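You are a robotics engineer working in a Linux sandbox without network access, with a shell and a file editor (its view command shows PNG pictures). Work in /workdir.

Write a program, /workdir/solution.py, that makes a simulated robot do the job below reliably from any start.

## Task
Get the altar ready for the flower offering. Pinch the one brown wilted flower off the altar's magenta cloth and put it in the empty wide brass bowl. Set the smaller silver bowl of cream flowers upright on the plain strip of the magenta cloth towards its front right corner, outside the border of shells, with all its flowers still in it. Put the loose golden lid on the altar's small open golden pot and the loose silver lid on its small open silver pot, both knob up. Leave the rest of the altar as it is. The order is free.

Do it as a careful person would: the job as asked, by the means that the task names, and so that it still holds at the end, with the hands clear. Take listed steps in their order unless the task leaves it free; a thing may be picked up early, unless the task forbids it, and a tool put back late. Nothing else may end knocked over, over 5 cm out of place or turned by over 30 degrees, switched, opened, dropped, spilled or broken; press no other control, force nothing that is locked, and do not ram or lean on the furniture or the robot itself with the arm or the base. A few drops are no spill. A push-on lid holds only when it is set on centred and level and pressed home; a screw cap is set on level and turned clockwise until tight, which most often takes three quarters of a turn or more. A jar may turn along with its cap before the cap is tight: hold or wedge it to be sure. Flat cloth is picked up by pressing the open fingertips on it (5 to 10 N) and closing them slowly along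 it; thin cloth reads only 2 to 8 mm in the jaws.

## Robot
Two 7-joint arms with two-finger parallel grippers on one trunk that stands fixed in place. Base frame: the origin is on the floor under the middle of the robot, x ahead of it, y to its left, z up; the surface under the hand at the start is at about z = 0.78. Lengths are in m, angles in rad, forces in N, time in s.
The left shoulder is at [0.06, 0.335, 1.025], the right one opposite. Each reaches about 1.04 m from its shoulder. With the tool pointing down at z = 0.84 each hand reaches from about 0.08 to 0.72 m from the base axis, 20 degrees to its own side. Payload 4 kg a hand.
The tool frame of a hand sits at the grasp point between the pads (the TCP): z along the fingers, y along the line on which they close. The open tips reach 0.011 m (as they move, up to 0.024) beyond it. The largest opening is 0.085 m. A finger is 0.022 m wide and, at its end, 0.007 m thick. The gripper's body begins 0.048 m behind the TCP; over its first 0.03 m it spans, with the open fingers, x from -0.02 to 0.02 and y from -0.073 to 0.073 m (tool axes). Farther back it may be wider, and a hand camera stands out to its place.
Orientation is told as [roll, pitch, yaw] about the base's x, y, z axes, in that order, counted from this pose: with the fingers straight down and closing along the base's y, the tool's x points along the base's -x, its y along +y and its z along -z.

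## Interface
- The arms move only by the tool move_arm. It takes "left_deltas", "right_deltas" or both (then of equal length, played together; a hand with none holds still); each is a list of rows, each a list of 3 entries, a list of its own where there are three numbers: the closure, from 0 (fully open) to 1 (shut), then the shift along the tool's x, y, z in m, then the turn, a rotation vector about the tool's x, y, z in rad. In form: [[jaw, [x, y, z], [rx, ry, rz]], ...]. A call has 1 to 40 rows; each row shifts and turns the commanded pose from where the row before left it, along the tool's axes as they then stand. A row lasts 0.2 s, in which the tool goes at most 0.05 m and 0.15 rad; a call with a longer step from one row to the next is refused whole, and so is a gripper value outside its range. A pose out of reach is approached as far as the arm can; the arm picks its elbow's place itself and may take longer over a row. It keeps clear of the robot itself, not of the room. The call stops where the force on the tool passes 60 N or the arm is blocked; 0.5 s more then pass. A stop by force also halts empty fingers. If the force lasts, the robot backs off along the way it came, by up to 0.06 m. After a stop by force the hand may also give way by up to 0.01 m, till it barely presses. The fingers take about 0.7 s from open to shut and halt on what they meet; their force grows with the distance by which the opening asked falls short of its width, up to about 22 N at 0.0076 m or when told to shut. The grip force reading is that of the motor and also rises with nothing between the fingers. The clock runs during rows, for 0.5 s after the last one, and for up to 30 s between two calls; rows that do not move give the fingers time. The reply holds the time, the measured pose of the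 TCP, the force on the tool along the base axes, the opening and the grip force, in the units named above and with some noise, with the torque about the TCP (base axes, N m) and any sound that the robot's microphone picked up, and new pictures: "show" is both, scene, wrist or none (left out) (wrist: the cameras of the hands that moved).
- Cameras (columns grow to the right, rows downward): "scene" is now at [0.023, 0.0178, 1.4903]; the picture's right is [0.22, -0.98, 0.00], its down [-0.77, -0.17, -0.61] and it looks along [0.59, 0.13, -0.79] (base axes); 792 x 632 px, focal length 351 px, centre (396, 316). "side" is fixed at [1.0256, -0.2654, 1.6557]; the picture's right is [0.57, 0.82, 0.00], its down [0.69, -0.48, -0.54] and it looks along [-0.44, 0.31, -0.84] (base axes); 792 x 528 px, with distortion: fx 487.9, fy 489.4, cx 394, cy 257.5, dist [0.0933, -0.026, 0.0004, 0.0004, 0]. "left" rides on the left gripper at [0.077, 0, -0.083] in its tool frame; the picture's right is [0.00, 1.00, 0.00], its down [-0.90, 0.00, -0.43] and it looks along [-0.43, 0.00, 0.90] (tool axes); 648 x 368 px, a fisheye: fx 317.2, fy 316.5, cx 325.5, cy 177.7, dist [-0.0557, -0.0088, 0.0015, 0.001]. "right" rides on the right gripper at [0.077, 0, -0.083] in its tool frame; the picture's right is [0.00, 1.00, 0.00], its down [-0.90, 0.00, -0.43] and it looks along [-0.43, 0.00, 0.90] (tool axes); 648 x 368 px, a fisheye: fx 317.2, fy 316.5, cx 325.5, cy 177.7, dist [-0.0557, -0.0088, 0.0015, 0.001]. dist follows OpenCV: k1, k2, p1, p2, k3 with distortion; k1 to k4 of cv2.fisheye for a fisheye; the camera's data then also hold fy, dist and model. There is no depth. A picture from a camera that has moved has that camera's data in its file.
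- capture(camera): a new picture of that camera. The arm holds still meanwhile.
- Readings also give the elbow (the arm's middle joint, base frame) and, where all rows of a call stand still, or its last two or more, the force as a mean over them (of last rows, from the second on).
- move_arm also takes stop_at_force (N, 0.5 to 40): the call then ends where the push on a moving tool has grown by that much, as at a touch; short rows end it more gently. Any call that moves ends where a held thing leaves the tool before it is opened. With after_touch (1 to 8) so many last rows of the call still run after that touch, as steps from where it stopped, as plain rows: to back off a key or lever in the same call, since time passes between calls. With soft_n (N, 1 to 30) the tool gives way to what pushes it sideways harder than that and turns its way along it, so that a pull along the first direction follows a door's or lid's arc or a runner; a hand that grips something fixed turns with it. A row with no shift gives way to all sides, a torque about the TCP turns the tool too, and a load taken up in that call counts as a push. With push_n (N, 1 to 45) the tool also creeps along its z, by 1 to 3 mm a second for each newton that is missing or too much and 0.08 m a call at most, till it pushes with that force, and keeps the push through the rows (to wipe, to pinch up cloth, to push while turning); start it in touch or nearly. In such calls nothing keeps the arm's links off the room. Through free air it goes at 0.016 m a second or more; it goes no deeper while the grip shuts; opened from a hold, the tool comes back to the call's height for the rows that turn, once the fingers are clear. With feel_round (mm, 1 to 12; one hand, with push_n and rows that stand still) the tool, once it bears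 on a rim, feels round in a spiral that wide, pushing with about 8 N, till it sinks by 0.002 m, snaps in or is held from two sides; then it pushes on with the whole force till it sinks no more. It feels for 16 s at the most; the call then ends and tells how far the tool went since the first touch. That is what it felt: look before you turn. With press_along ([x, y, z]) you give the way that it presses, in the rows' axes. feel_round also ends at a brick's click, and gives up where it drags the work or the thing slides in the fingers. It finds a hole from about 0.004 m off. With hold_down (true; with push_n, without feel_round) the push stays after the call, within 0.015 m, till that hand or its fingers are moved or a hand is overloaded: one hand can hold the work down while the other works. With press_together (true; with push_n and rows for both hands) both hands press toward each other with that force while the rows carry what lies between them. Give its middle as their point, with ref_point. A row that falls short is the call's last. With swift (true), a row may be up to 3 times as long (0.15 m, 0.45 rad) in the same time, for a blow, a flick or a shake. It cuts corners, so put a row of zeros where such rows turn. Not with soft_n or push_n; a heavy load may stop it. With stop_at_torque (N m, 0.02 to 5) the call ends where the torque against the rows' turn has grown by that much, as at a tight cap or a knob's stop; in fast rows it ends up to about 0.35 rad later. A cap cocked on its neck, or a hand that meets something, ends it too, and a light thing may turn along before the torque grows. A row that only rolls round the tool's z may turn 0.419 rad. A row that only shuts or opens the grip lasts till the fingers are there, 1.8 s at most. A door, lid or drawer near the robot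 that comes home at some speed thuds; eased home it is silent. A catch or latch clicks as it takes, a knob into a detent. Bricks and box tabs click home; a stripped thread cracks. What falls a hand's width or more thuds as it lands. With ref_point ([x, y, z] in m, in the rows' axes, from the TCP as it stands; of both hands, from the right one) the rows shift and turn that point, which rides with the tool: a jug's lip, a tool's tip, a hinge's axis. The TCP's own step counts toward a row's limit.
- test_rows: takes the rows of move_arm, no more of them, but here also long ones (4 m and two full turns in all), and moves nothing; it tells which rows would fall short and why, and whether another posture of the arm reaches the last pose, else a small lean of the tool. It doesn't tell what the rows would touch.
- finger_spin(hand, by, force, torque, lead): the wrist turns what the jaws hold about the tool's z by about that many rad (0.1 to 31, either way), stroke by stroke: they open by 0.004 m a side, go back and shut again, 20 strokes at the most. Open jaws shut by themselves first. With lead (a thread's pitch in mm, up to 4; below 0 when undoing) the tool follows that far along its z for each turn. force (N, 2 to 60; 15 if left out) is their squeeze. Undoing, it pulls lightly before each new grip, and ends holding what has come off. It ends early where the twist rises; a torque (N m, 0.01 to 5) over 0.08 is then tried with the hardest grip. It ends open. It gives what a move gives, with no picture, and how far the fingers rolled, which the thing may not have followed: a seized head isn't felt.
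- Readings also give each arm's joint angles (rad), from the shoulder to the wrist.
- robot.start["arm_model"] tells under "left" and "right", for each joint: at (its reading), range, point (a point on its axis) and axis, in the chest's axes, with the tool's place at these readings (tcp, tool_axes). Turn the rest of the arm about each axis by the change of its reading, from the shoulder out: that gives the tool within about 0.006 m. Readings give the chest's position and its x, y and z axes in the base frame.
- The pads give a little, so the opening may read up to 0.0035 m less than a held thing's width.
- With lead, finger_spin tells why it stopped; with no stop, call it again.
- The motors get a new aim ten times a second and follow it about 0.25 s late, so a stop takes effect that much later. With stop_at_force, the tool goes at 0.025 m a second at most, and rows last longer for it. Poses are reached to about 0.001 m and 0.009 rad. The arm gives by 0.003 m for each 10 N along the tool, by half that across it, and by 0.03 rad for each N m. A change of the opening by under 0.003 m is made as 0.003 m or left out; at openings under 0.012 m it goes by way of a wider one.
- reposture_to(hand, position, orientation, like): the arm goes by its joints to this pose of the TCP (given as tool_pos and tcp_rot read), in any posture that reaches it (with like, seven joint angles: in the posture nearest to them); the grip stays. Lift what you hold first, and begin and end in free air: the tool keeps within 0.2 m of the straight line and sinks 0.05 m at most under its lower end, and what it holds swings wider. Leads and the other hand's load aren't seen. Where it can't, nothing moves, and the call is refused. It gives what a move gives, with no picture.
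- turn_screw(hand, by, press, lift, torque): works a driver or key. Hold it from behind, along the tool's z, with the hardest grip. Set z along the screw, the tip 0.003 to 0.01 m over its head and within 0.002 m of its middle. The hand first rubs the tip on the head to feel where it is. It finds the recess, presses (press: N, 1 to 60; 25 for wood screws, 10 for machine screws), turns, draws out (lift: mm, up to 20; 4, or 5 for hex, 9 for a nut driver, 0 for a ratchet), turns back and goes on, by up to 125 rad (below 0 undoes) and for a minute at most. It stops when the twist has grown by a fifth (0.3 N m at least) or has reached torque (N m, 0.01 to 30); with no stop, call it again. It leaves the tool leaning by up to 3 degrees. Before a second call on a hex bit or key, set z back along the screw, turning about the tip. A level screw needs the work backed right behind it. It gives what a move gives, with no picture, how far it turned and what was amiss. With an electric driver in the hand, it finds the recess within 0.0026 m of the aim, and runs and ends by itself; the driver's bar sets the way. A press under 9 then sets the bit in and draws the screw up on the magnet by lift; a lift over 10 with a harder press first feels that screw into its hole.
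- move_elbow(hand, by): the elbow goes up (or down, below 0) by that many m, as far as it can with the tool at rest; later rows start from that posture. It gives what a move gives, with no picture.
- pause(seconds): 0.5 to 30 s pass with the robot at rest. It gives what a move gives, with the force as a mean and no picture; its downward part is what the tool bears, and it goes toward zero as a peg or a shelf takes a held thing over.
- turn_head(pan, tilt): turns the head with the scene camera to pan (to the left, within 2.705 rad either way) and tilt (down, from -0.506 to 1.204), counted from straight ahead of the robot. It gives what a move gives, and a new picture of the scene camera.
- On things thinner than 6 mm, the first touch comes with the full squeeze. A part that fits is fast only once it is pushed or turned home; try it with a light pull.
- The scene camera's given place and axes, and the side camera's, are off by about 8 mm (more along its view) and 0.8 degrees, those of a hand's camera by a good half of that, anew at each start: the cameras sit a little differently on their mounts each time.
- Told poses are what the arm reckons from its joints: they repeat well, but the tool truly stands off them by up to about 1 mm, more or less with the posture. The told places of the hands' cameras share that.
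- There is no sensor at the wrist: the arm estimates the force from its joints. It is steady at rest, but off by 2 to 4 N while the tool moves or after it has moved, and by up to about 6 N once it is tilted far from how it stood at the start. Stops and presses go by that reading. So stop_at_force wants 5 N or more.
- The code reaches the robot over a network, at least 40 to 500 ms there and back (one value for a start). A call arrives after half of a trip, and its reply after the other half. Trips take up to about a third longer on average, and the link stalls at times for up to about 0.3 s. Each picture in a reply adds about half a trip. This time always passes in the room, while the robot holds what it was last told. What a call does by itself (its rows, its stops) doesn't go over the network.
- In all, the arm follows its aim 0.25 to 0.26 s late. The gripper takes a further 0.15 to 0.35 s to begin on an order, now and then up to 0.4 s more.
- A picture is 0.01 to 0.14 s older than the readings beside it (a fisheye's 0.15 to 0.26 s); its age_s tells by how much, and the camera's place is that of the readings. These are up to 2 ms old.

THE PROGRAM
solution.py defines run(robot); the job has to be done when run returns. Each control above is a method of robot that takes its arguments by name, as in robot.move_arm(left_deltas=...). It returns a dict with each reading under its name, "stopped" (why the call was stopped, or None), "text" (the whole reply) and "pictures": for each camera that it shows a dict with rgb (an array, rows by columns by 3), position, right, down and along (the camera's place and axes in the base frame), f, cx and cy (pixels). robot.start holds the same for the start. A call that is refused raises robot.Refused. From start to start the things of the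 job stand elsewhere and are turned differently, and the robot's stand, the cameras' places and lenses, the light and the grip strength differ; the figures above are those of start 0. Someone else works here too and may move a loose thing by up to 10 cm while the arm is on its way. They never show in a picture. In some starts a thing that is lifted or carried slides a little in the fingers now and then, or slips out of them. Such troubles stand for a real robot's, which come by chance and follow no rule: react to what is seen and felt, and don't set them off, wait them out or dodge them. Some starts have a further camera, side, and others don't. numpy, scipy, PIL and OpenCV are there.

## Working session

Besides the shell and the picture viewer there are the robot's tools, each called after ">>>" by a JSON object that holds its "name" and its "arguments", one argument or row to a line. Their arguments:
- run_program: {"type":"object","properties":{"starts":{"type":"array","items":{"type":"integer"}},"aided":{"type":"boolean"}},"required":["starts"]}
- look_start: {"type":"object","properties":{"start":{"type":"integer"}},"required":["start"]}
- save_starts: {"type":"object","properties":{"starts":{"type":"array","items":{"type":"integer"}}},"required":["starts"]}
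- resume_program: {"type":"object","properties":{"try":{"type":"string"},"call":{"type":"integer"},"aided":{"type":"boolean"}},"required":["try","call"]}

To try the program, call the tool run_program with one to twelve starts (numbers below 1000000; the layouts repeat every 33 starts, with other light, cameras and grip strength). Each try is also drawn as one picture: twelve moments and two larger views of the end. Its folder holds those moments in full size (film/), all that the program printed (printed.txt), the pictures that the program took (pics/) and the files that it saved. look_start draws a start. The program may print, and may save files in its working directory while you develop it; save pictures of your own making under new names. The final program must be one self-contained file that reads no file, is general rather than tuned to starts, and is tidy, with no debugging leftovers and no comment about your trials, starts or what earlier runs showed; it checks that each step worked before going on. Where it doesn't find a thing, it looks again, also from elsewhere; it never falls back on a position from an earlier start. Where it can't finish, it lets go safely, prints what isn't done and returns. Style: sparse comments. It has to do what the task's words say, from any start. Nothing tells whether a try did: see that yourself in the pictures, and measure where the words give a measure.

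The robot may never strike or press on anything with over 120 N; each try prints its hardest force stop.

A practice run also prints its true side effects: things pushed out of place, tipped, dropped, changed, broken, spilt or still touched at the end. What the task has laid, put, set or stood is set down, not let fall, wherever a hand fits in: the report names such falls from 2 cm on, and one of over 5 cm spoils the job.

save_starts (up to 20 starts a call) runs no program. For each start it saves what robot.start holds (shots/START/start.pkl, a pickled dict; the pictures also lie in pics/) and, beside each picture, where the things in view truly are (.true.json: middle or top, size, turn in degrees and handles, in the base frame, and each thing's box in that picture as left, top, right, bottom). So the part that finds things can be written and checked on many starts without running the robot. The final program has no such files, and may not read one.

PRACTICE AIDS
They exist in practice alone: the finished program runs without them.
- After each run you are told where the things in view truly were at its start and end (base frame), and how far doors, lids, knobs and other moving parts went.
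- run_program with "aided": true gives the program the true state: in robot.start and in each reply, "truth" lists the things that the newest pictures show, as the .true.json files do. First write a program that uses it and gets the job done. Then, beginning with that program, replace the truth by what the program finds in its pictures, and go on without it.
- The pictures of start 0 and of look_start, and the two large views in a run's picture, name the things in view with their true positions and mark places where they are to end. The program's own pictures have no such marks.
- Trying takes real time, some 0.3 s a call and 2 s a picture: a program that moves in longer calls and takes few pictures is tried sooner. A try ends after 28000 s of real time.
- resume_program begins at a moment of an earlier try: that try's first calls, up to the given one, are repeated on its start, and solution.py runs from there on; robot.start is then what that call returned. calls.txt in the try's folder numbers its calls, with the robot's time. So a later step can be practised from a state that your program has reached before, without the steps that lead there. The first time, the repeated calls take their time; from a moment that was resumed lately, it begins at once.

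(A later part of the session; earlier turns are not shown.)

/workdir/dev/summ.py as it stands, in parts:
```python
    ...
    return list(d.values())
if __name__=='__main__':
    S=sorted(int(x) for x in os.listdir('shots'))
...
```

```bash
cd /workdir; cat > dev/mont.py <<'E'
import sys, cv2, numpy as np
def mont(files, out, cols=2, scale=1.0, crop=None, labels=None):
    ims=[]
    for i,f in enumerate(files):
        im=cv2.imread(f) if isinstance(f,str) else f.copy()
        if crop: im=im[crop[1]:crop[3],crop[0]:crop[2]]
        if scale!=1: im=cv2.resize(im,None,fx=scale,fy=scale,interpolation=cv2.INTER_CUBIC if scale>1 else cv2.INTER_AREA)
        im=np.ascontiguousarray(im)
        t=labels[i] if labels else (f[-28:] if isinstance(f,str) else '')
        cv2.putText(im,t,(3,12),0,0.4,(0,0,0),3); cv2.putText(im,t,(3,12),0,0.4,(0,255,255),1)
        ims.append(im)
    h=max(i.shape[0] for i in ims); w=max(i.shape[1] for i in ims)
    rows=(len(ims)+cols-1)//cols
    M=np.zeros((rows*h,cols*w,3),np.uint8)
    for k,im in enumerate(ims): M[k//cols*h:k//cols*h+im.shape[0],k%cols*w:k%cols*w+im.shape[1]]=im
    cv2.imwrite(out,M)
if __name__=='__main__':
    mont(sys.argv[4:],sys.argv[1],int(sys.argv[2]),float(sys.argv[3]))
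E
python3 dev/mont.py /tmp/a.png 2 1 shots/{15,16,4,5}/pics/000_side.png
python3 dev/mont.py /tmp/b.png 2 1 shots/{15,16,4,5}/pics/000_scene.png
python3 - <<'E'
import pickle,os
for s in sorted(int(x) for x in os.listdir('shots')):
    d=pickle.load(open(f'shots/{s}/start.pkl','rb'))
    p=d['pictures']
    print(s,list(p),d['left_tool_pos'],d['right_tool_pos'],d['chest position'],d['head pan, tilt'],p['scene']['position'],p['scene']['f'],p['left']['f'], p['side']['position'] if 'side' in p else None)
E
```

```text
0 ['scene', 'right', 'left', 'side'] [0.4286, 0.1658, 1.1477] [0.4273, -0.17, 1.1467] [0.0, 0.0, 1.0248] [0.222, 0.916] [0.023  0.0178 1.4903] 351.2 317.2 [ 1.0256 -0.2654  1.6557]
1 ['scene', 'right', 'left', 'side'] [0.3502, 0.1374, 1.1565] [0.4335, -0.1528, 1.1253] [-0.0001, -0.0, 1.0249] [0.143, 0.812] [0.0304 0.0124 1.4991] 370.8 317.2 [ 0.3725 -0.6799  1.4774]
2 ['scene', 'right', 'left', 'side'] [0.4281, 0.1649, 1.1102] [0.446, -0.3105, 1.0677] [0.0001, -0.0002, 1.0247] [-0.075, 0.85] [ 0.0289 -0.0063  1.4959] 387.4 317.2 [1.0834 0.0951 1.6065]
3 ['scene', 'right', 'left', 'side'] [0.4391, 0.1364, 1.1361] [0.4162, -0.1954, 1.1421] [-0.0001, -0.0001, 1.0249] [0.01, 0.967] [2.1600e-02 8.0000e-04 1.4862e+00] 353.2 317.2 [ 1.1121 -0.2478  1.5994]
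4 ['scene', 'right', 'left', 'side'] [0.4296, 0.1644, 1.0768] [0.2873, -0.5918, 1.1301] [0.0, -0.0, 1.0247] [-0.248, 0.81] [ 0.0288 -0.0215  1.4993] 405.8 317.2 [ 0.3447 -0.7887  1.6785]
5 ['scene', 'right', 'left', 'side'] [0.4005, 0.2272, 1.1569] [0.3204, -0.5628, 1.1492] [0.0001, 0.0002, 1.0249] [0.291, 1.016] [0.015  0.0213 1.4826] 296.0 317.2 [ 0.3695 -0.6384  1.7996]
6 ['scene', 'right', 'left', 'side'] [0.4081, 0.2115, 1.1631] [0.3182, -0.5636, 1.0862] [0.0001, 0.0, 1.0248] [-0.035, 0.908] [ 0.0256 -0.0028  1.491 ] 356.5 317.2 [ 0.1673 -0.5518  1.7473]
7 ['scene', 'right', 'left', 'side'] [0.4226, 0.1805, 1.1423] [0.3306, -0.5506, 1.1123] [0.0002, 0.0002, 1.025] [0.044, 0.801] [0.0318 0.0038 1.5001] 387.1 317.2 [ 0.4039 -0.6616  1.7729]
8 ['scene', 'right', 'left', 'side'] [0.4347, 0.1518, 1.0668] [0.4034, -0.2212, 1.1397] [0.0, 0.0001, 1.0247] [-0.197, 0.761] [ 0.0322 -0.0176  1.5036] 369.6 317.2 [1.0356 0.1857 1.6246]
9 ['scene', 'right', 'left', 'side'] [0.4163, 0.1935, 1.149] [0.3349, -0.544, 1.1175] [0.0001, -0.0001, 1.0247] [0.04, 0.864] [0.0282 0.0035 1.4947] 358.8 317.2 [1.0579 0.2025 1.7501]
10 ['scene', 'right', 'left', 'side'] [0.4154, 0.1976, 1.1015] [0.3084, -0.5735, 1.1497] [0.0002, 0.0001, 1.0247] [-0.024, 0.899] [ 0.0261 -0.0021  1.4918] 410.5 317.2 [1.1863 0.038  1.7159]
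11 ['scene', 'right', 'left', 'side'] [0.4762, 0.2628, 1.0938] [0.4471, -0.1071, 1.1335] [0.0002, -0.0001, 1.0248] [0.187, 0.981] [0.0193 0.0143 1.4852] 362.9 317.2 [ 0.4687 -0.596   1.5554]
12 ['scene', 'right', 'left', 'side'] [0.4279, 0.1678, 1.0972] [0.3252, -0.5525, 1.0992] [0.0, 0.0001, 1.0248] [0.188, 0.909] [0.024  0.0152 1.4909] 359.1 317.2 [0.2718 0.6456 1.5215]
13 ['scene', 'right', 'left', 'side'] [0.4329, 0.1547, 1.1282] [0.3069, -0.5757, 1.1334] [-0.0, -0.0001, 1.0249] [0.182, 0.81] [0.03   0.0157 1.4993] 298.2 317.2 [0.2488 0.5564 1.5671]
14 ['scene', 'right', 'left', 'side'] [0.4089, 0.2115, 1.0993] [0.3205, -0.5635, 1.1591] [-0.0001, -0.0001, 1.0247] [-0.07, 0.894] [ 0.0262 -0.0057  1.4921] 363.3 317.2 [1.1556 0.019  1.6907]
15 ['scene', 'right', 'left', 'side'] [0.4371, 0.142, 1.0705] [0.3052, -0.5749, 1.1175] [0.0001, -0.0001, 1.0248] [0.051, 0.843] [0.0295 0.0044 1.4964] 392.9 317.2 [ 0.2265 -0.7173  1.7066]
16 ['scene', 'right', 'left', 'side'] [0.4403, 0.1346, 1.0567] [0.311, -0.5738, 1.1579] [-0.0002, 0.0, 1.0246] [0.183, 0.705] [0.0352 0.0168 1.5088] 362.1 317.2 [ 0.3416 -0.6428  1.8225]
17 ['scene', 'right', 'left', 'side'] [0.4354, 0.1481, 1.083] [0.3085, -0.5742, 1.1512] [0.0, 0.0001, 1.0249] [-0.168, 0.838] [ 0.0286 -0.0143  1.4969] 331.6 317.2 [ 1.1821 -0.0687  1.7214]
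18 ['scene', 'right', 'left', 'side'] [0.4421, 0.1284, 1.0594] [0.4632, -0.2841, 1.0777] [0.0001, 0.0001, 1.0247] [-0.12, 0.89] [ 0.026  -0.0099  1.4924] 334.0 317.2 [ 1.0953 -0.1961  1.6315]
19 ['scene', 'right', 'left', 'side'] [0.3587, 0.1132, 1.158] [0.3124, -0.5692, 1.0883] [-0.0, -0.0, 1.0248] [0.166, 0.843] [0.0283 0.0141 1.4963] 360.7 317.2 [0.3045 0.5545 1.5332]
20 ['scene', 'right', 'left', 'side'] [0.4113, 0.2054, 1.1437] [0.3027, -0.5779, 1.0744] [0.0, -0.0001, 1.0247] [0.162, 0.937] [0.0225 0.0128 1.4886] 333.7 317.2 [1.1002 0.039  1.7026]
21 ['scene', 'right', 'left', 'side'] [0.3944, 0.2355, 1.1563] [0.4453, -0.1147, 1.1351] [0.0001, -0.0001, 1.0248] [0.101, 0.768] [0.0332 0.009  1.503 ] 310.3 317.2 [ 1.1413 -0.1846  1.5768]
22 ['scene', 'right', 'left', 'side'] [0.4325, 0.1553, 1.0774] [0.3094, -0.5731, 1.0849] [-0.0, -0.0, 1.0249] [0.101, 0.747] [0.0342 0.0091 1.505 ] 320.1 317.2 [ 1.1459 -0.0483  1.7252]
23 ['scene', 'right', 'left', 'side'] [0.3887, 0.2453, 1.1114] [0.3308, -0.5457, 1.0926] [-0.0003, -0.0001, 1.0249] [0.101, 0.813] [0.0308 0.0088 1.499 ] 328.2 317.2 [ 1.1788 -0.0724  1.7241]
24 ['scene', 'right', 'left', 'side'] [0.4206, 0.1849, 1.1597] [0.4035, -0.2205, 1.1231] [-0.0, 0.0, 1.0246] [-0.192, 0.819] [ 0.0294 -0.0165  1.4986] 372.3 317.2 [ 0.1829 -0.9765  1.5425]
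25 ['scene', 'right', 'left', 'side'] [0.3976, 0.2307, 1.1057] [0.4345, -0.1498, 1.1365] [0.0, 0.0002, 1.0248] [-0.072, 0.88] [ 0.0271 -0.0059  1.4933] 348.0 317.2 [ 0.3946 -0.6875  1.4452]
26 ['scene', 'right', 'left', 'side'] [0.4304, 0.1609, 1.1493] [0.3115, -0.5726, 1.1523] [0.0, 0.0002, 1.0249] [-0.005, 0.819] [ 3.1100e-02 -5.0000e-04  1.4983e+00] 396.3 317.2 [ 0.0394 -0.718   1.5568]
27 ['scene', 'right', 'left', 'side'] [0.435, 0.1485, 1.1217] [0.2992, -0.5806, 1.0619] [-0.0002, -0.0, 1.0247] [-0.154, 0.775] [ 0.0322 -0.0137  1.5023] 345.3 317.2 [0.3047 0.4483 1.6074]
28 ['scene', 'right', 'left', 'side'] [0.4129, 0.2018, 1.1444] [0.4834, -0.2484, 1.0687] [-0.0001, 0.0, 1.0247] [-0.068, 0.848] [ 0.0291 -0.0058  1.496 ] 399.3 317.2 [ 1.0832 -0.3425  1.5676]
29 ['scene', 'right', 'left', 'side'] [0.4385, 0.1385, 1.0962] [0.4579, -0.2929, 1.0768] [-0.0, -0.0, 1.0247] [-0.098, 0.916] [ 0.0246 -0.008   1.4904] 319.1 317.2 [ 1.021  -0.3624  1.6239]
30 ['scene', 'right', 'left', 'side'] [0.4094, 0.2095, 1.091] [0.3366, -0.5431, 1.0881] [-0.0, -0.0001, 1.0248] [0.297, 0.904] [0.0222 0.0239 1.4913] 314.4 317.2 [0.3214 0.6525 1.558 ]
31 ['scene', 'right', 'left', 'side'] [0.428, 0.168, 1.1314] [0.4102, -0.2069, 1.1631] [-0.0001, 0.0001, 1.0247] [0.063, 0.96] [0.022  0.005  1.4868] 349.4 317.2 [ 1.0661 -0.1292  1.6458]
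32 ['scene', 'right', 'left', 'side'] [0.4299, 0.1639, 1.0955] [0.3259, -0.5543, 1.1247] [-0.0001, 0.0001, 1.0248] [-0.033, 0.965] [ 0.0218 -0.0026  1.4865] 377.8 317.2 [ 1.1049 -0.088   1.7633]
33 ['scene', 'right', 'left', 'side'] [0.4398, 0.1337, 1.0719] [0.436, -0.1484, 1.1221] [0.0001, 0.0001, 1.0248] [0.089, 0.742] [0.0346 0.0081 1.5054] 392.8 317.2 [ 0.3972 -0.6498  1.5134]
34 ['scene', 'right', 'left', 'side'] [0.4302, 0.163, 1.0974] [0.4334, -0.1527, 1.144] [0.0, -0.0, 1.0249] [0.059, 0.799] [0.0318 0.0052 1.5002] 350.7 317.2 [1.0646 0.1603 1.6976]
35 ['scene', 'right', 'left', 'side'] [0.4411, 0.1299, 1.1021] [0.4589, -0.2911, 1.0886] [-0.0001, -0.0, 1.0247] [-0.014, 0.963] [ 2.1900e-02 -1.2000e-03  1.4866e+00] 359.3 317.2 [1.0403 0.0888 1.6316]
66 ['scene', 'right', 'left', 'side'] [0.4177, 0.1916, 1.1567] [0.3105, -0.572, 1.069] [-0.0001, 0.0, 1.0245] [0.194, 0.824] [0.0289 0.0167 1.498 ] 340.7 317.2 [ 0.3931 -0.671   1.7523]
67 ['scene', 'right', 'left', 'side'] [0.4353, 0.1485, 1.0571] [0.3135, -0.5687, 1.1225] [0.0, -0.0, 1.0249] [0.075, 0.963] [0.0217 0.0059 1.4867] 359.8 317.2 [0.2248 0.5645 1.6166]
68 ['scene', 'right', 'left', 'side'] [0.4364, 0.1445, 1.0961] [0.282, -0.5975, 1.0766] [-0.0, -0.0, 1.0248] [-0.269, 0.777] [ 0.03   -0.0237  1.5023] 356.2 317.2 [ 1.1999 -0.1215  1.6392]
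99 ['scene', 'right', 'left', 'side'] [0.4346, 0.1499, 1.1127] [0.3092, -0.5714, 1.0703] [-0.0, -0.0, 1.0247] [0.185, 0.71] [0.0349 0.0171 1.5082] 313.4 317.2 [ 0.2773 -0.6396  1.7374]
```

View /tmp/a.png

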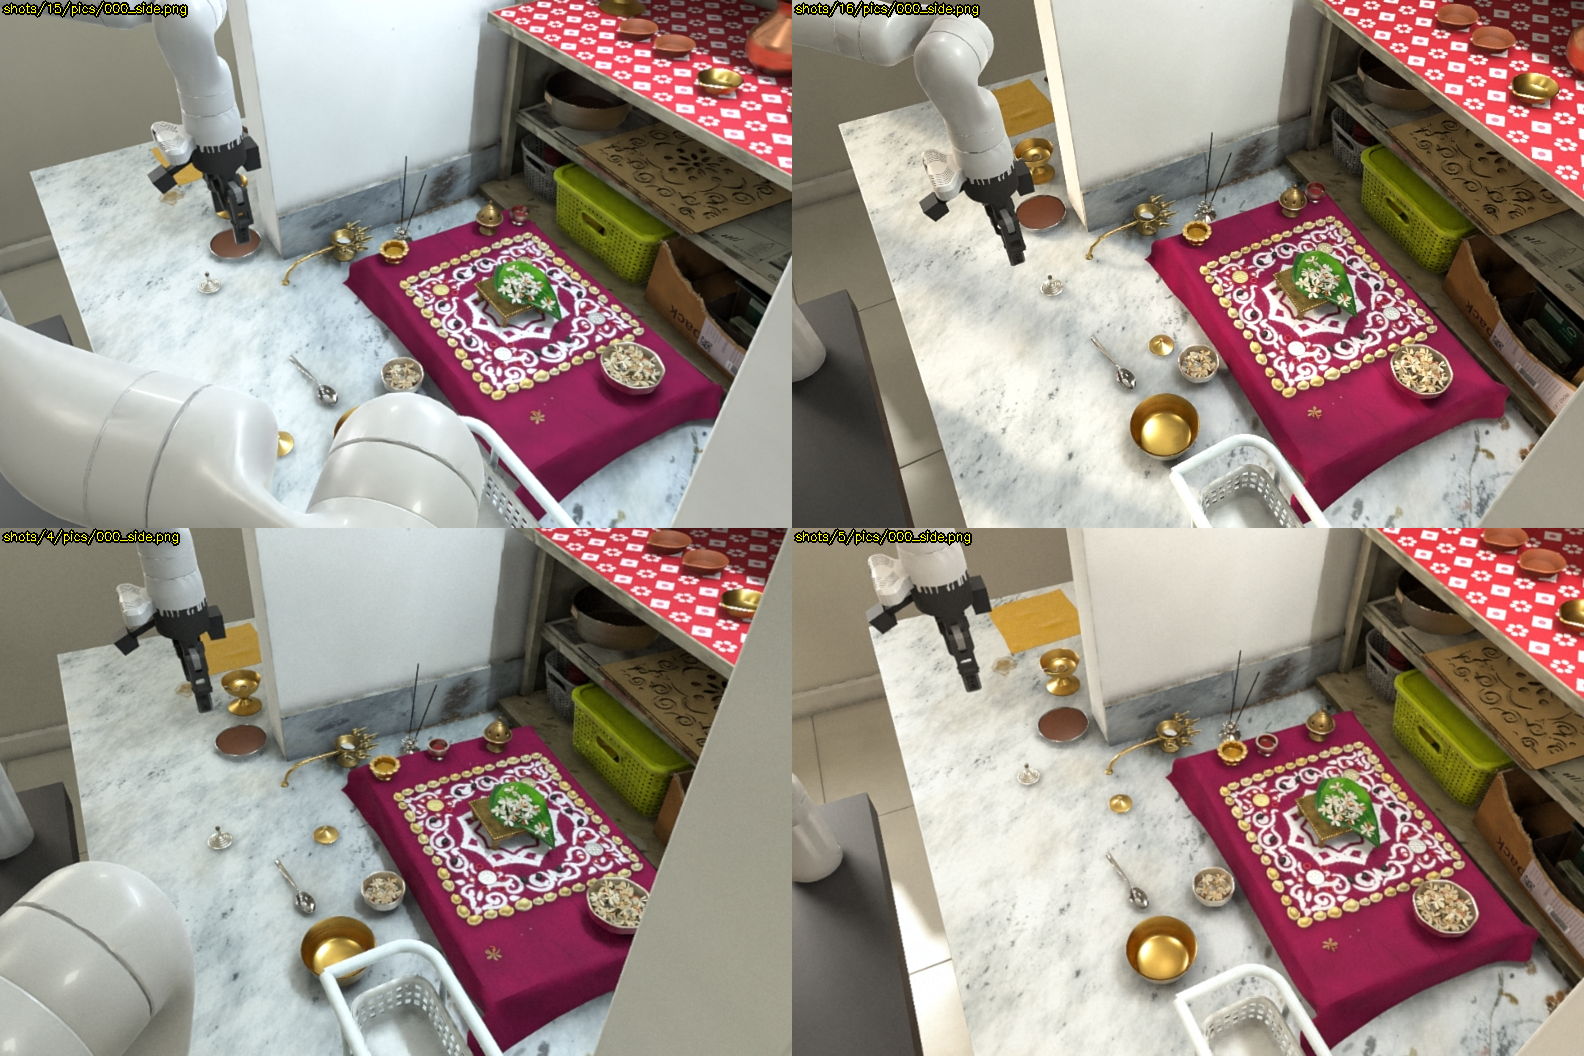

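View /tmp/b.png

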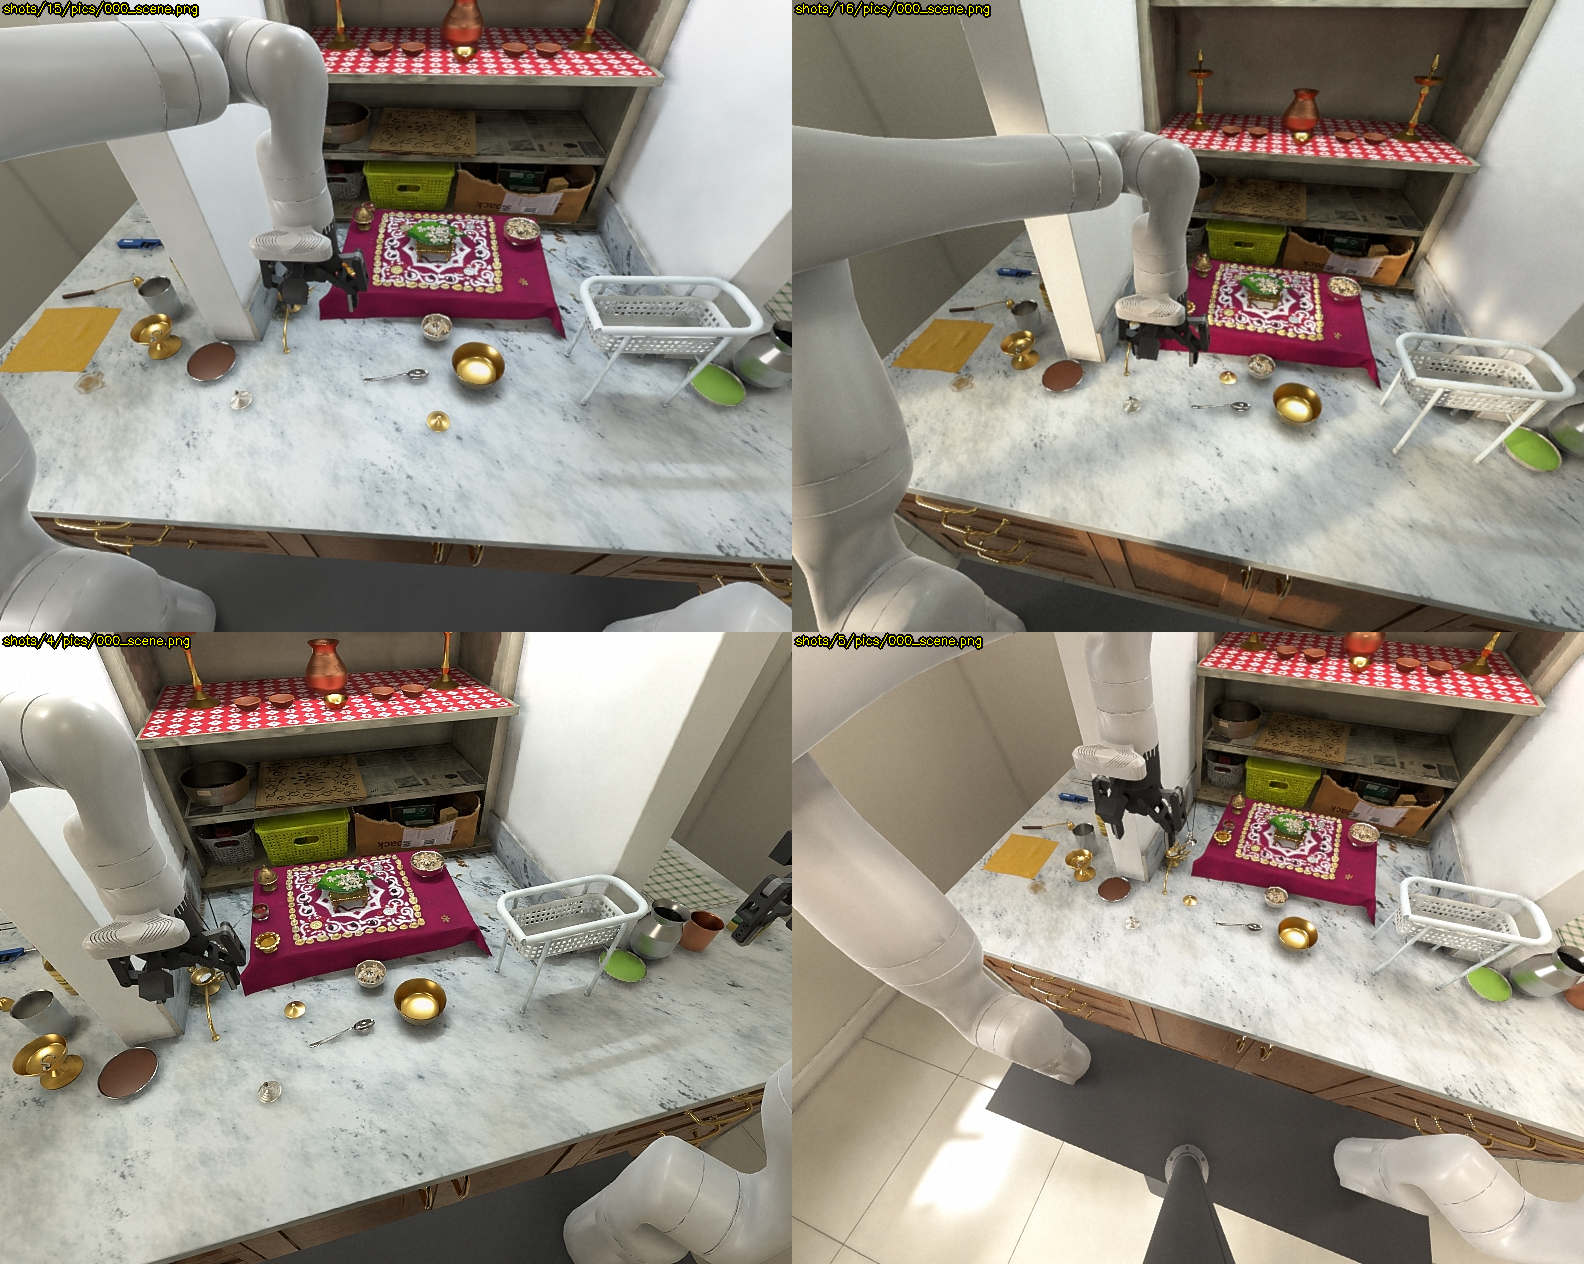

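```bash
cd /workdir; python3 - <<'E'
import sys; sys.path.insert(0,'dev')
from mont import mont
mont(['shots/15/pics/000_side.png'],'/tmp/a.png',1,3.2,crop=(130,90,570,320))
mont([f'shots/{s}/pics/000_side.png' for s in (2,12,31,25)],'/tmp/b.png',2,1)
E
```

```text
(no output)
```

View /tmp/a.png

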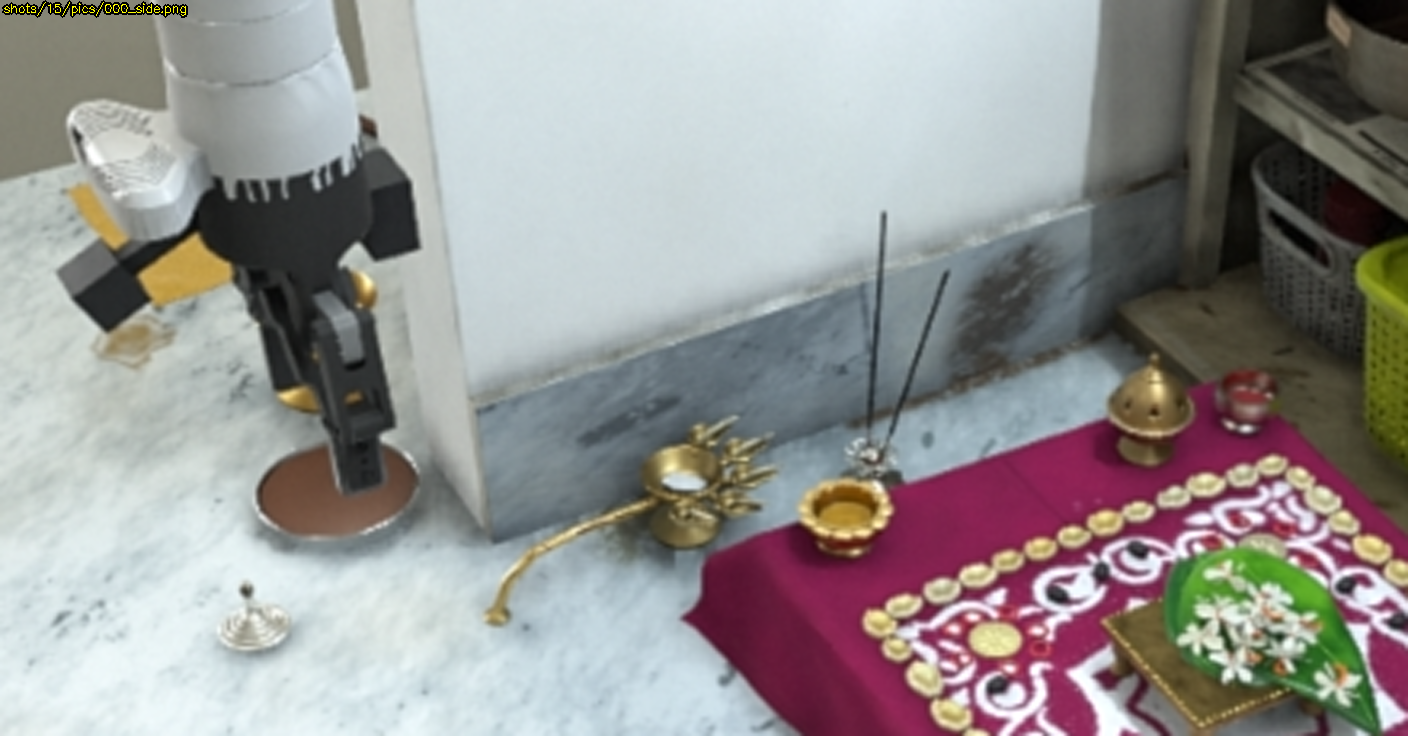

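View /tmp/b.png

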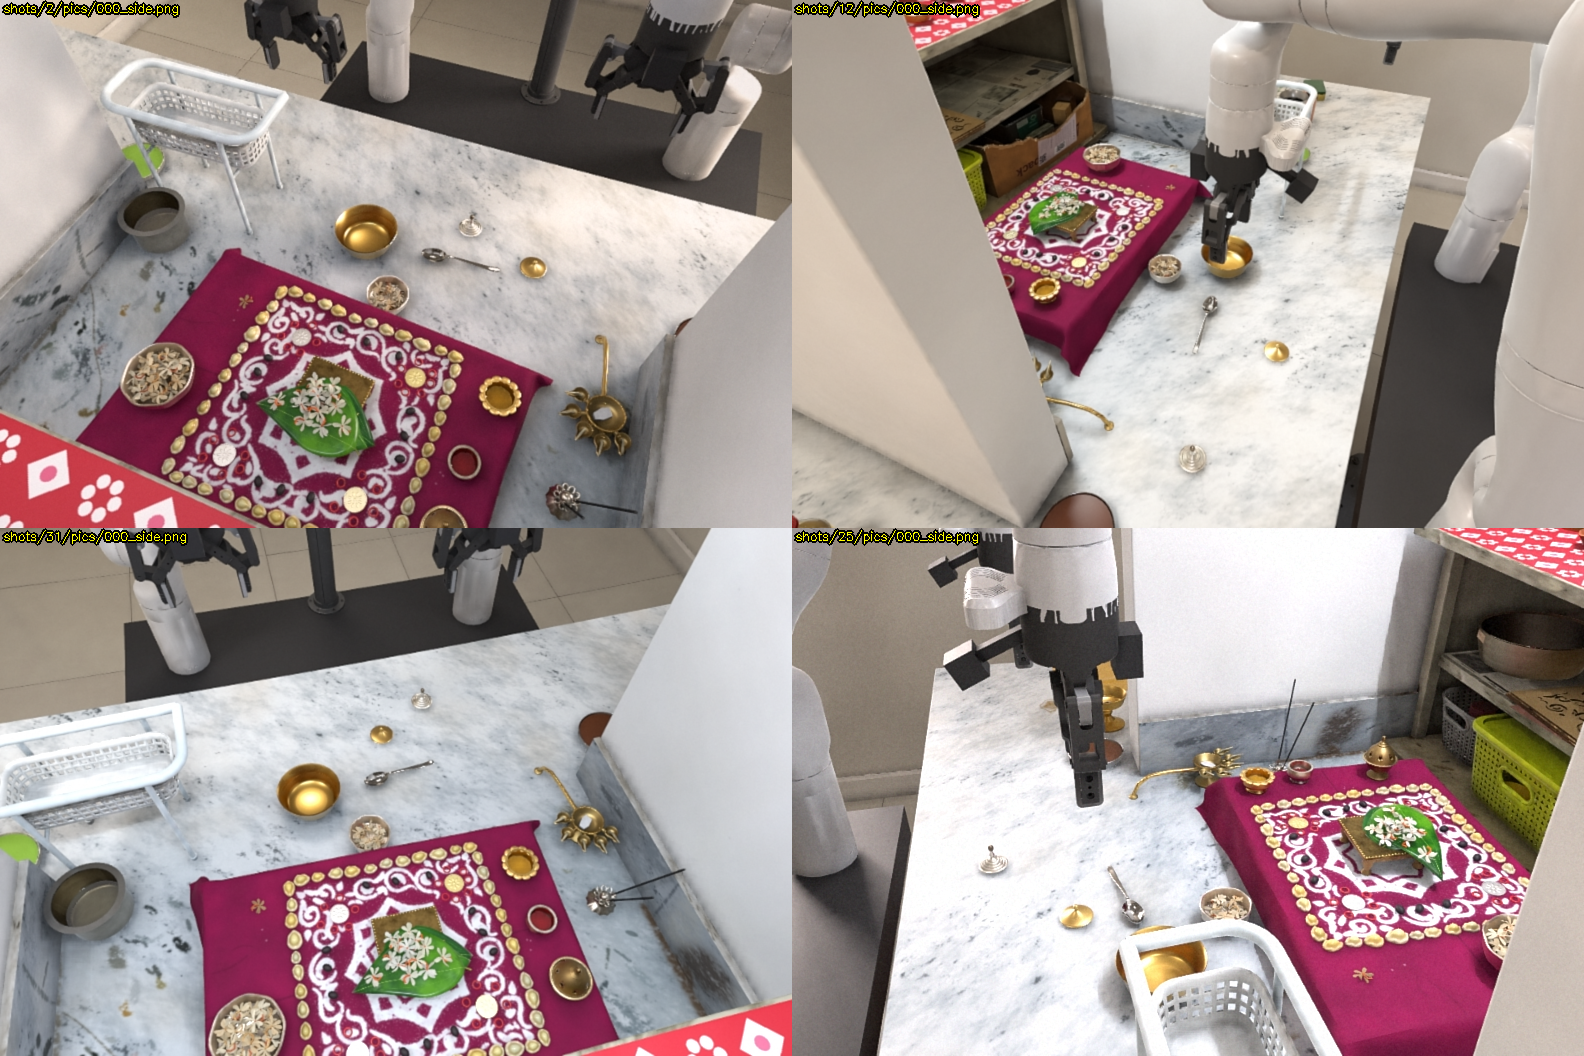

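```bash
cd /workdir; cat > dev/base0.py <<'E'
import numpy as np, cv2, pickle
from scipy.spatial.transform import Rotation as Rot

DOWN = np.diag([-1.0, 1.0, -1.0])

def attitude(heading, tilt):
    ch, sh, ct, st = np.cos(heading), np.sin(heading), np.cos(tilt), np.sin(tilt)
    return np.array([[ct*ch, sh, st*ch], [ct*sh, -ch, st*sh], [st, 0, -ct]])

class Arm:
    def __init__(s, robot, hand):
        s.robot, s.hand = robot, hand
        s.jaw = 0.0
        s.read(robot.start)
    def read(s, r):
        s.r = r
        s.p = np.array(r[s.hand+'_tool_pos'])
        s.R = Rot.from_euler('xyz', r[s.hand+'_tcp_rot']).as_matrix() @ DOWN
        s.q = np.array(r[s.hand+'_joint angles'])
        s.opening = r[s.hand+'_opening']
        s.force = np.array(r[s.hand+'_wrist_force'])
        return r
    def go(s, p=None, R=None, jaw=None, step=0.04, turn=0.14, hold=0, **kw):
        p = s.p if p is None else np.array(p, float)
        R = s.R if R is None else R
        if jaw is not None: s.jaw = jaw
        rv = Rot.from_matrix(s.R.T @ R).as_rotvec()
        n = max(1, int(np.ceil(max(np.linalg.norm(p-s.p)/step, np.linalg.norm(rv)/turn))))
        rows = []
        for i in range(n):
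            Ri = s.R @ Rot.from_rotvec(rv*i/n).as_matrix()
            rows.append([s.jaw, (Ri.T @ (p-s.p)/n).tolist(), (rv/n).tolist()])
        rows += [[s.jaw,[0,0,0],[0,0,0]]]*hold
        for k in range(0, len(rows), 40):
            r = s.read(s.robot.move_arm(**{s.hand+'_deltas': rows[k:k+40]}, **kw))
            if r['stopped']: print('STOP', r['stopped']); break
        print(s.hand, 't%.1f'%r['clock'], 'at', s.p, 'err', np.round((s.p-p)*1000,1), 'rot', np.round(Rot.from_matrix(s.R.T@R).magnitude(),3), 'q', s.q, 'el', r[s.hand+'_elbow'], 'F', s.force, 'op', s.opening, r[s.hand+'_grip_force'])
        return r
    def snap(s, name, cam=None):
        r = s.robot.capture(camera=cam or s.hand)
        if s.hand+'_tool_pos' in r: s.read(r)
        pic = dict(r['pictures'][cam or s.hand]); pic['tcp']=s.p; pic['R']=s.R; pic['truth']=r.get('truth'); pic['opening']=s.opening; pic['hand']=cam or s.hand
        pickle.dump(pic, open(name+'.pkl','wb'))
        return pic

def true(r, name):
    for t in r['truth']:
        if t['name']==name: return np.array(t.get('centre', t.get('top')))
E
cat dev/base0.py > solution.py; cat >> solution.py <<'E'

def run(robot):
    L, R = Arm(robot,'left'), Arm(robot,'right')
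    st = robot.start
    print(st['truth'][:2] if isinstance(st['truth'], list) else st['truth'])
    gl, sl, gp, sp = [true(st,n) for n in ('golden turmeric pot lid','silver kumkum pot lid','golden turmeric pot','silver kumkum pot')]
    fl, bb, sb = [true(st,n) for n in ('wilted jasmine flower','brass offering bowl','small flower bowl')]
    r = robot.capture(camera='left'); print(r['text']); print(list(r))
    A = attitude(-0.3, 0.445)
    L.go([0.42,0.2,1.1], attitude(np.pi/2, 0))
    r = L.go([0.45,0.2,1.05], A); print(r['text'])
    L.snap('l0')
    def over(arm, p, h, A):
        arm.go(np.array(p)+[0,0,h]-A@[0.077,0,-0.083], A)
    for n,p in (('gl',gl),('sl',sl)):
        over(L,p,0.2,A); L.snap(n+'0')
        B = attitude(-0.3,0.75)
        L.go(p+[0,0,0.05],B,jaw=0.5); L.snap(n+'1')
        B = attitude(-0.3,1.1)
        L.go(p+[-0.02,0,0.05],B); L.snap(n+'2')
        L.go(p+[0,0,0.15],A)
    B = attitude(-0.3,0.75)
    L.go([0.6,0.15,1.05],B); L.snap('l1')
    L.go([0.8,0.12,1.05],B); L.snap('l2')
    L.go(gp+[0,0,0.06],B); L.snap('gp1')
    L.go(sp+[0,0,0.07],B); L.snap('sp1')
    L.go(sp+[-0.04,0,0.06],B); L.snap('sp2')
    L.snap('side1','side')
    L.go([0.75,0.12,1.05],B)
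    L.go([0.4,0.3,1.1],A)
    A = attitude(0.2, 0.445)
    R.go([0.42,-0.17,1.12], attitude(np.pi/2, 0))
    R.go([0.45,-0.17,1.1], A); R.snap('r0')
    over(R,sb,0.2,A); R.snap('sb0')
    over(R,bb,0.2,A); R.snap('bb0')
    R.go([0.6,-0.17,1.08], A)
    R.go([0.75,-0.2,1.08], attitude(0.2,0.6)); R.snap('r1')
    over(R,fl,0.18,A); R.snap('fl0')
    R.go(fl+[0,0,0.04],A,jaw=0.6); R.snap('fl1')
    R.snap('side2','side')
E
python3 - <<'E'
import numpy as np,pickle
from scipy.spatial.transform import Rotation as Rot
d=pickle.load(open('/workdir/shots/0/start.pkl','rb'))
def fk(m,q):
    R=np.eye(3);t=np.zeros(3)
    for a,p,d in zip(m['axis'],m['point'],np.array(q)-m['at']):
        Ri=Rot.from_rotvec(np.array(a)*d).as_matrix(); t=t+R@(p-Ri@p); R=R@Ri
    return R@m['tcp']+t, R@np.array(m['tool_axes']).T
for h in('left','right'):
    m=d['arm_model'][h]; q=np.array(m['at']); q[6]-=1.57
    print(h,np.round(fk(m,q)[1][:,0],2))
import os
for s in (1,2,4,5,11,19,27,28):
    d=pickle.load(open(f'/workdir/shots/{s}/start.pkl','rb')); print(s,d['left_joint angles'],d['right_joint angles'],d['left_tcp_rot'],d['right_tcp_rot'])
E
```

```text
left [-0. -1. -0.]
right [0. 1. 0.]
1 [0.145, 0.106, -0.499, 1.405, 0.051, 1.642, 2.503] [-0.023, 0.3, -0.663, 1.312, 0.183, 1.59, 2.525] [0.0, -0.001, 0.0] [0.0, 0.0, 0.0]
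2 [0.14, 0.237, -0.368, 1.398, 0.084, 1.522, 2.641] [-0.848, 0.553, -1.468, 1.552, 0.552, 1.532, 2.515] [0.0, 0.0, -0.002] [0.0, 0.0, 0.0]
4 [0.042, 0.264, -0.501, 1.487, 0.127, 1.422, 2.595] [-0.89, 0.079, -0.033, 1.508, 0.002, 1.555, -2.285] [0.0, 0.0, 0.0] [0.0, 0.0, 0.0]
5 [0.021, 0.113, -0.311, 1.389, 0.033, 1.644, 2.813] [-0.684, 0.082, 0.054, 1.442, -0.005, 1.618, -2.403] [-0.002, 0.0, 0.002] [0.0, 0.0, 0.0]
11 [-0.562, 0.482, -1.182, 1.374, 0.443, 1.571, 2.566] [0.265, 0.351, -0.401, 1.178, 0.134, 1.639, 2.506] [0.0, 0.0, 0.002] [0.0, 0.0, 0.0]
19 [0.476, 0.14, -0.182, 1.353, 0.026, 1.651, 2.489] [-0.627, 0.084, 0.15, 1.635, -0.012, 1.424, -2.363] [0.002, -0.001, 0.0] [0.0, 0.0, 0.0]
27 [-0.028, 0.314, -0.688, 1.312, 0.197, 1.583, 2.508] [-0.873, 0.099, -0.068, 1.702, 0.007, 1.34, -2.34] [0.0, 0.0, 0.0] [0.0, 0.002, -0.002]
28 [-0.243, 0.211, -0.754, 1.365, 0.143, 1.621, 2.648] [-0.515, 0.522, -1.175, 1.414, 0.48, 1.515, 2.506] [-0.002, 0.001, 0.0] [0.0, 0.0, -0.002]
```

```bash
cd /workdir; sed -i 's|L.go(\[0.42,0.2,1.1\], attitude(np.pi/2, 0))|L.go([0.42,0.2,1.1], attitude(-np.pi/2, 0))|' solution.py
```

```text
(no output)
```

>>> {"name": "run_program", "arguments": {
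  "starts": [0],
  "aided": true
}}

```text
start 0: the program ran to its end; ended at 53 s after 46 calls; force stops 0; side effects: none; picture: runs/003_start0/film.png
truly, at the start (base frame, m): wilted jasmine flower middle [0.72, -0.241, 0.857], turned -90.0 degrees; brass offering bowl middle [0.515, -0.135, 0.802], turned -90.0 degrees; small flower bowl middle [0.62, -0.051, 0.797], turned -90.0 degrees; magenta cloth top [0.765, -0.263, 0.855], turned -92.0 degrees; golden turmeric pot lid middle [0.571, 0.09, 0.792], turned -160.0 degrees; golden turmeric pot middle [0.76, 0.149, 0.868], turned -90.0 degrees; silver kumkum pot lid middle [0.423, 0.247, 0.799], turned 128.0 degrees; silver kumkum pot middle [0.861, 0.171, 0.867], turned -124.0 degrees; white tube rack middle [0.517, -0.425, 0.9], turned -88.0 degrees; shallow white basket middle [0.517, -0.425, 0.953], turned -88.0 degrees; cowrie shell middle [0.696, -0.173, 0.86], turned 92.0 degrees; cowrie shell middle [0.698, -0.148, 0.859], turned 87.0 degrees; cowrie shell middle [0.699, -0.122, 0.86], turned -93.0 degrees; cream jasmine flower middle [0.602, -0.051, 0.808], turned -24.0 degrees; teaspoon middle [0.495, 0.035, 0.787], turned -82.0 degrees; cream jasmine flower middle [0.614, -0.069, 0.808], turned 13.0 degrees
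truly, at the end (base frame, m): wilted jasmine flower middle [0.72, -0.241, 0.857], turned -90.0 degrees; brass offering bowl middle [0.432, -0.129, 0.802], turned -91.0 degrees; small flower bowl middle [0.62, -0.051, 0.797], turned -90.0 degrees; magenta cloth top [0.765, -0.263, 0.855], turned -92.0 degrees; golden turmeric pot lid middle [0.571, 0.09, 0.792], turned -160.0 degrees; golden turmeric pot middle [0.76, 0.149, 0.868], turned -90.0 degrees; silver kumkum pot lid middle [0.423, 0.247, 0.799], turned 128.0 degrees; silver kumkum pot middle [0.861, 0.171, 0.867], turned -124.0 degrees; cowrie shell middle [0.731, -0.193, 0.859], turned 177.0 degrees; cowrie shell middle [0.706, -0.193, 0.86], turned -1.0 degrees; cowrie shell middle [0.754, -0.197, 0.86], turned 176.0 degrees; cowrie shell middle [0.696, -0.173, 0.86], turned 92.0 degrees; cowrie shell middle [0.783, -0.197, 0.861], turned 177.0 degrees; cowrie shell middle [0.698, -0.148, 0.859], turned 87.0 degrees; tiny red bangle middle [0.746, -0.149, 0.856], turned -59.0 degrees; cowrie shell middle [0.808, -0.199, 0.859], turned 177.0 degrees
-0.4 -0.3] rot 0.004 q [ 0.082  0.684 -0.361  1.175  0.386  0.583 -0.223] el [0.3239, 0.314, 1.3521] F [0.1 2.  2.5] op 0.0424 0.1
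left t27.1 at [0.7605 0.1507 0.9294] err [0.5 1.7 1.4] rot 0.007 q [ 0.113  0.696 -0.19   1.555  0.445  0.161 -0.326] el [0.3279, 0.3049, 1.3478] F [1.6 2.8 2.6] op 0.0424 0.0
left t28.7 at [0.8607 0.1718 0.9346] err [-0.3  0.8 -2.4] rot 0.004 q [-0.019  0.913 -0.386  1.126  0.424  0.415 -0.127] el [0.3908, 0.342, 1.2841] F [0.9 2.8 4.4] op 0.0424 0.0
left t30.0 at [0.8205 0.17   0.9279] err [-0.5 -1.   0.9] rot 0.004 q [-0.003  0.826 -0.328  1.321  0.429  0.295 -0.192] el [0.3679, 0.3369, 1.312] F [1.8 0.5 3.4] op 0.0424 0.1
left t32.0 at [0.7507 0.1191 1.0503] err [ 0.7 -0.9  0.3] rot 0.005 q [ 0.089  0.571 -0.347  1.37   0.417  0.503 -0.309] el [0.285, 0.3159, 1.3799] F [0.4 3.  2.5] op 0.0424 0.1
left t35.4 at [0.4009 0.2999 1.0994] err [ 0.9 -0.1 -0.6] rot 0.002 q [-0.503 -0.237 -0.33   1.969 -0.321  1.014  0.583] el [-0.031, 0.2859, 1.4329] F [-1.9  1.3  3.4] op 0.0424 0.0
right t38.4 at [ 0.42   -0.1699  1.1207] err [0.  0.1 0.7] rot 0.004 q [ 0.141  0.213 -0.356  1.393  0.077  1.552  1.08 ] el [0.1469, -0.3231, 1.4372] F [-1.3  0.3  0.5] op 0.0853 0.1
right t41.2 at [ 0.4501 -0.17    1.0996] err [ 0.1  0.  -0.4] rot 0.003 q [ 0.148 -0.03  -0.309  1.813  0.126  0.929 -0.312] el [0.0459, -0.3379, 1.445] F [-3.   1.2  0.2] op 0.0853 0.0
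right t43.5 at [ 0.5877 -0.0575  0.8894] err [0.8 0.2 0.5] rot 0.002 q [ 0.442  0.592 -0.168  1.705  0.543  0.49  -0.796] el [0.2741, -0.2351, 1.3749] F [-1.5  0.5  0. ] op 0.0853 0.0
right t45.1 at [ 0.4815 -0.1427  0.8938] err [-0.4 -1.  -0.1] rot 0.005 q [ 0.445  0.34  -0.072  2.145  0.611  0.271 -0.864] el [0.189, -0.275, 1.422] F [-0.7  0.8 -0.5] op 0.0853 0.0
right t47.2 at [ 0.6007 -0.1704  1.0794] err [ 0.7 -0.4 -0.6] rot 0.009 q [ 0.061  0.328 -0.349  1.468  0.223  0.939 -0.262] el [0.1939, -0.328, 1.424] F [-1.8 -0.5  0.3] op 0.0853 0.1
right t48.6 at [ 0.7498 -0.2006  1.08  ] err [-0.2 -0.6  0. ] rot 0.002 q [-0.012  0.569 -0.351  1.18   0.272  0.827 -0.152] el [0.2851, -0.3392, 1.3798] F [-2.   0.5 -0.5] op 0.0853 0.1
right t50.4 at [ 0.687  -0.2475  0.929 ] err [0.1 0.2 0.1] rot 0.006 q [-0.082  0.611 -0.312  1.541  0.283  0.576 -0.14 ] el [0.299, -0.3549, 1.37] F [-0.4  1.4  0.3] op 0.0853 0.1
right t52.2 at [ 0.7208 -0.2407  0.8968] err [ 0.8  0.3 -0.2] rot 0.005 q [-0.056  0.723 -0.295  1.438  0.291  0.572 -0.136] el [0.3362, -0.351, 1.3421] F [-1.9 -1.4 -1. ] op 0.0344 0.0
```

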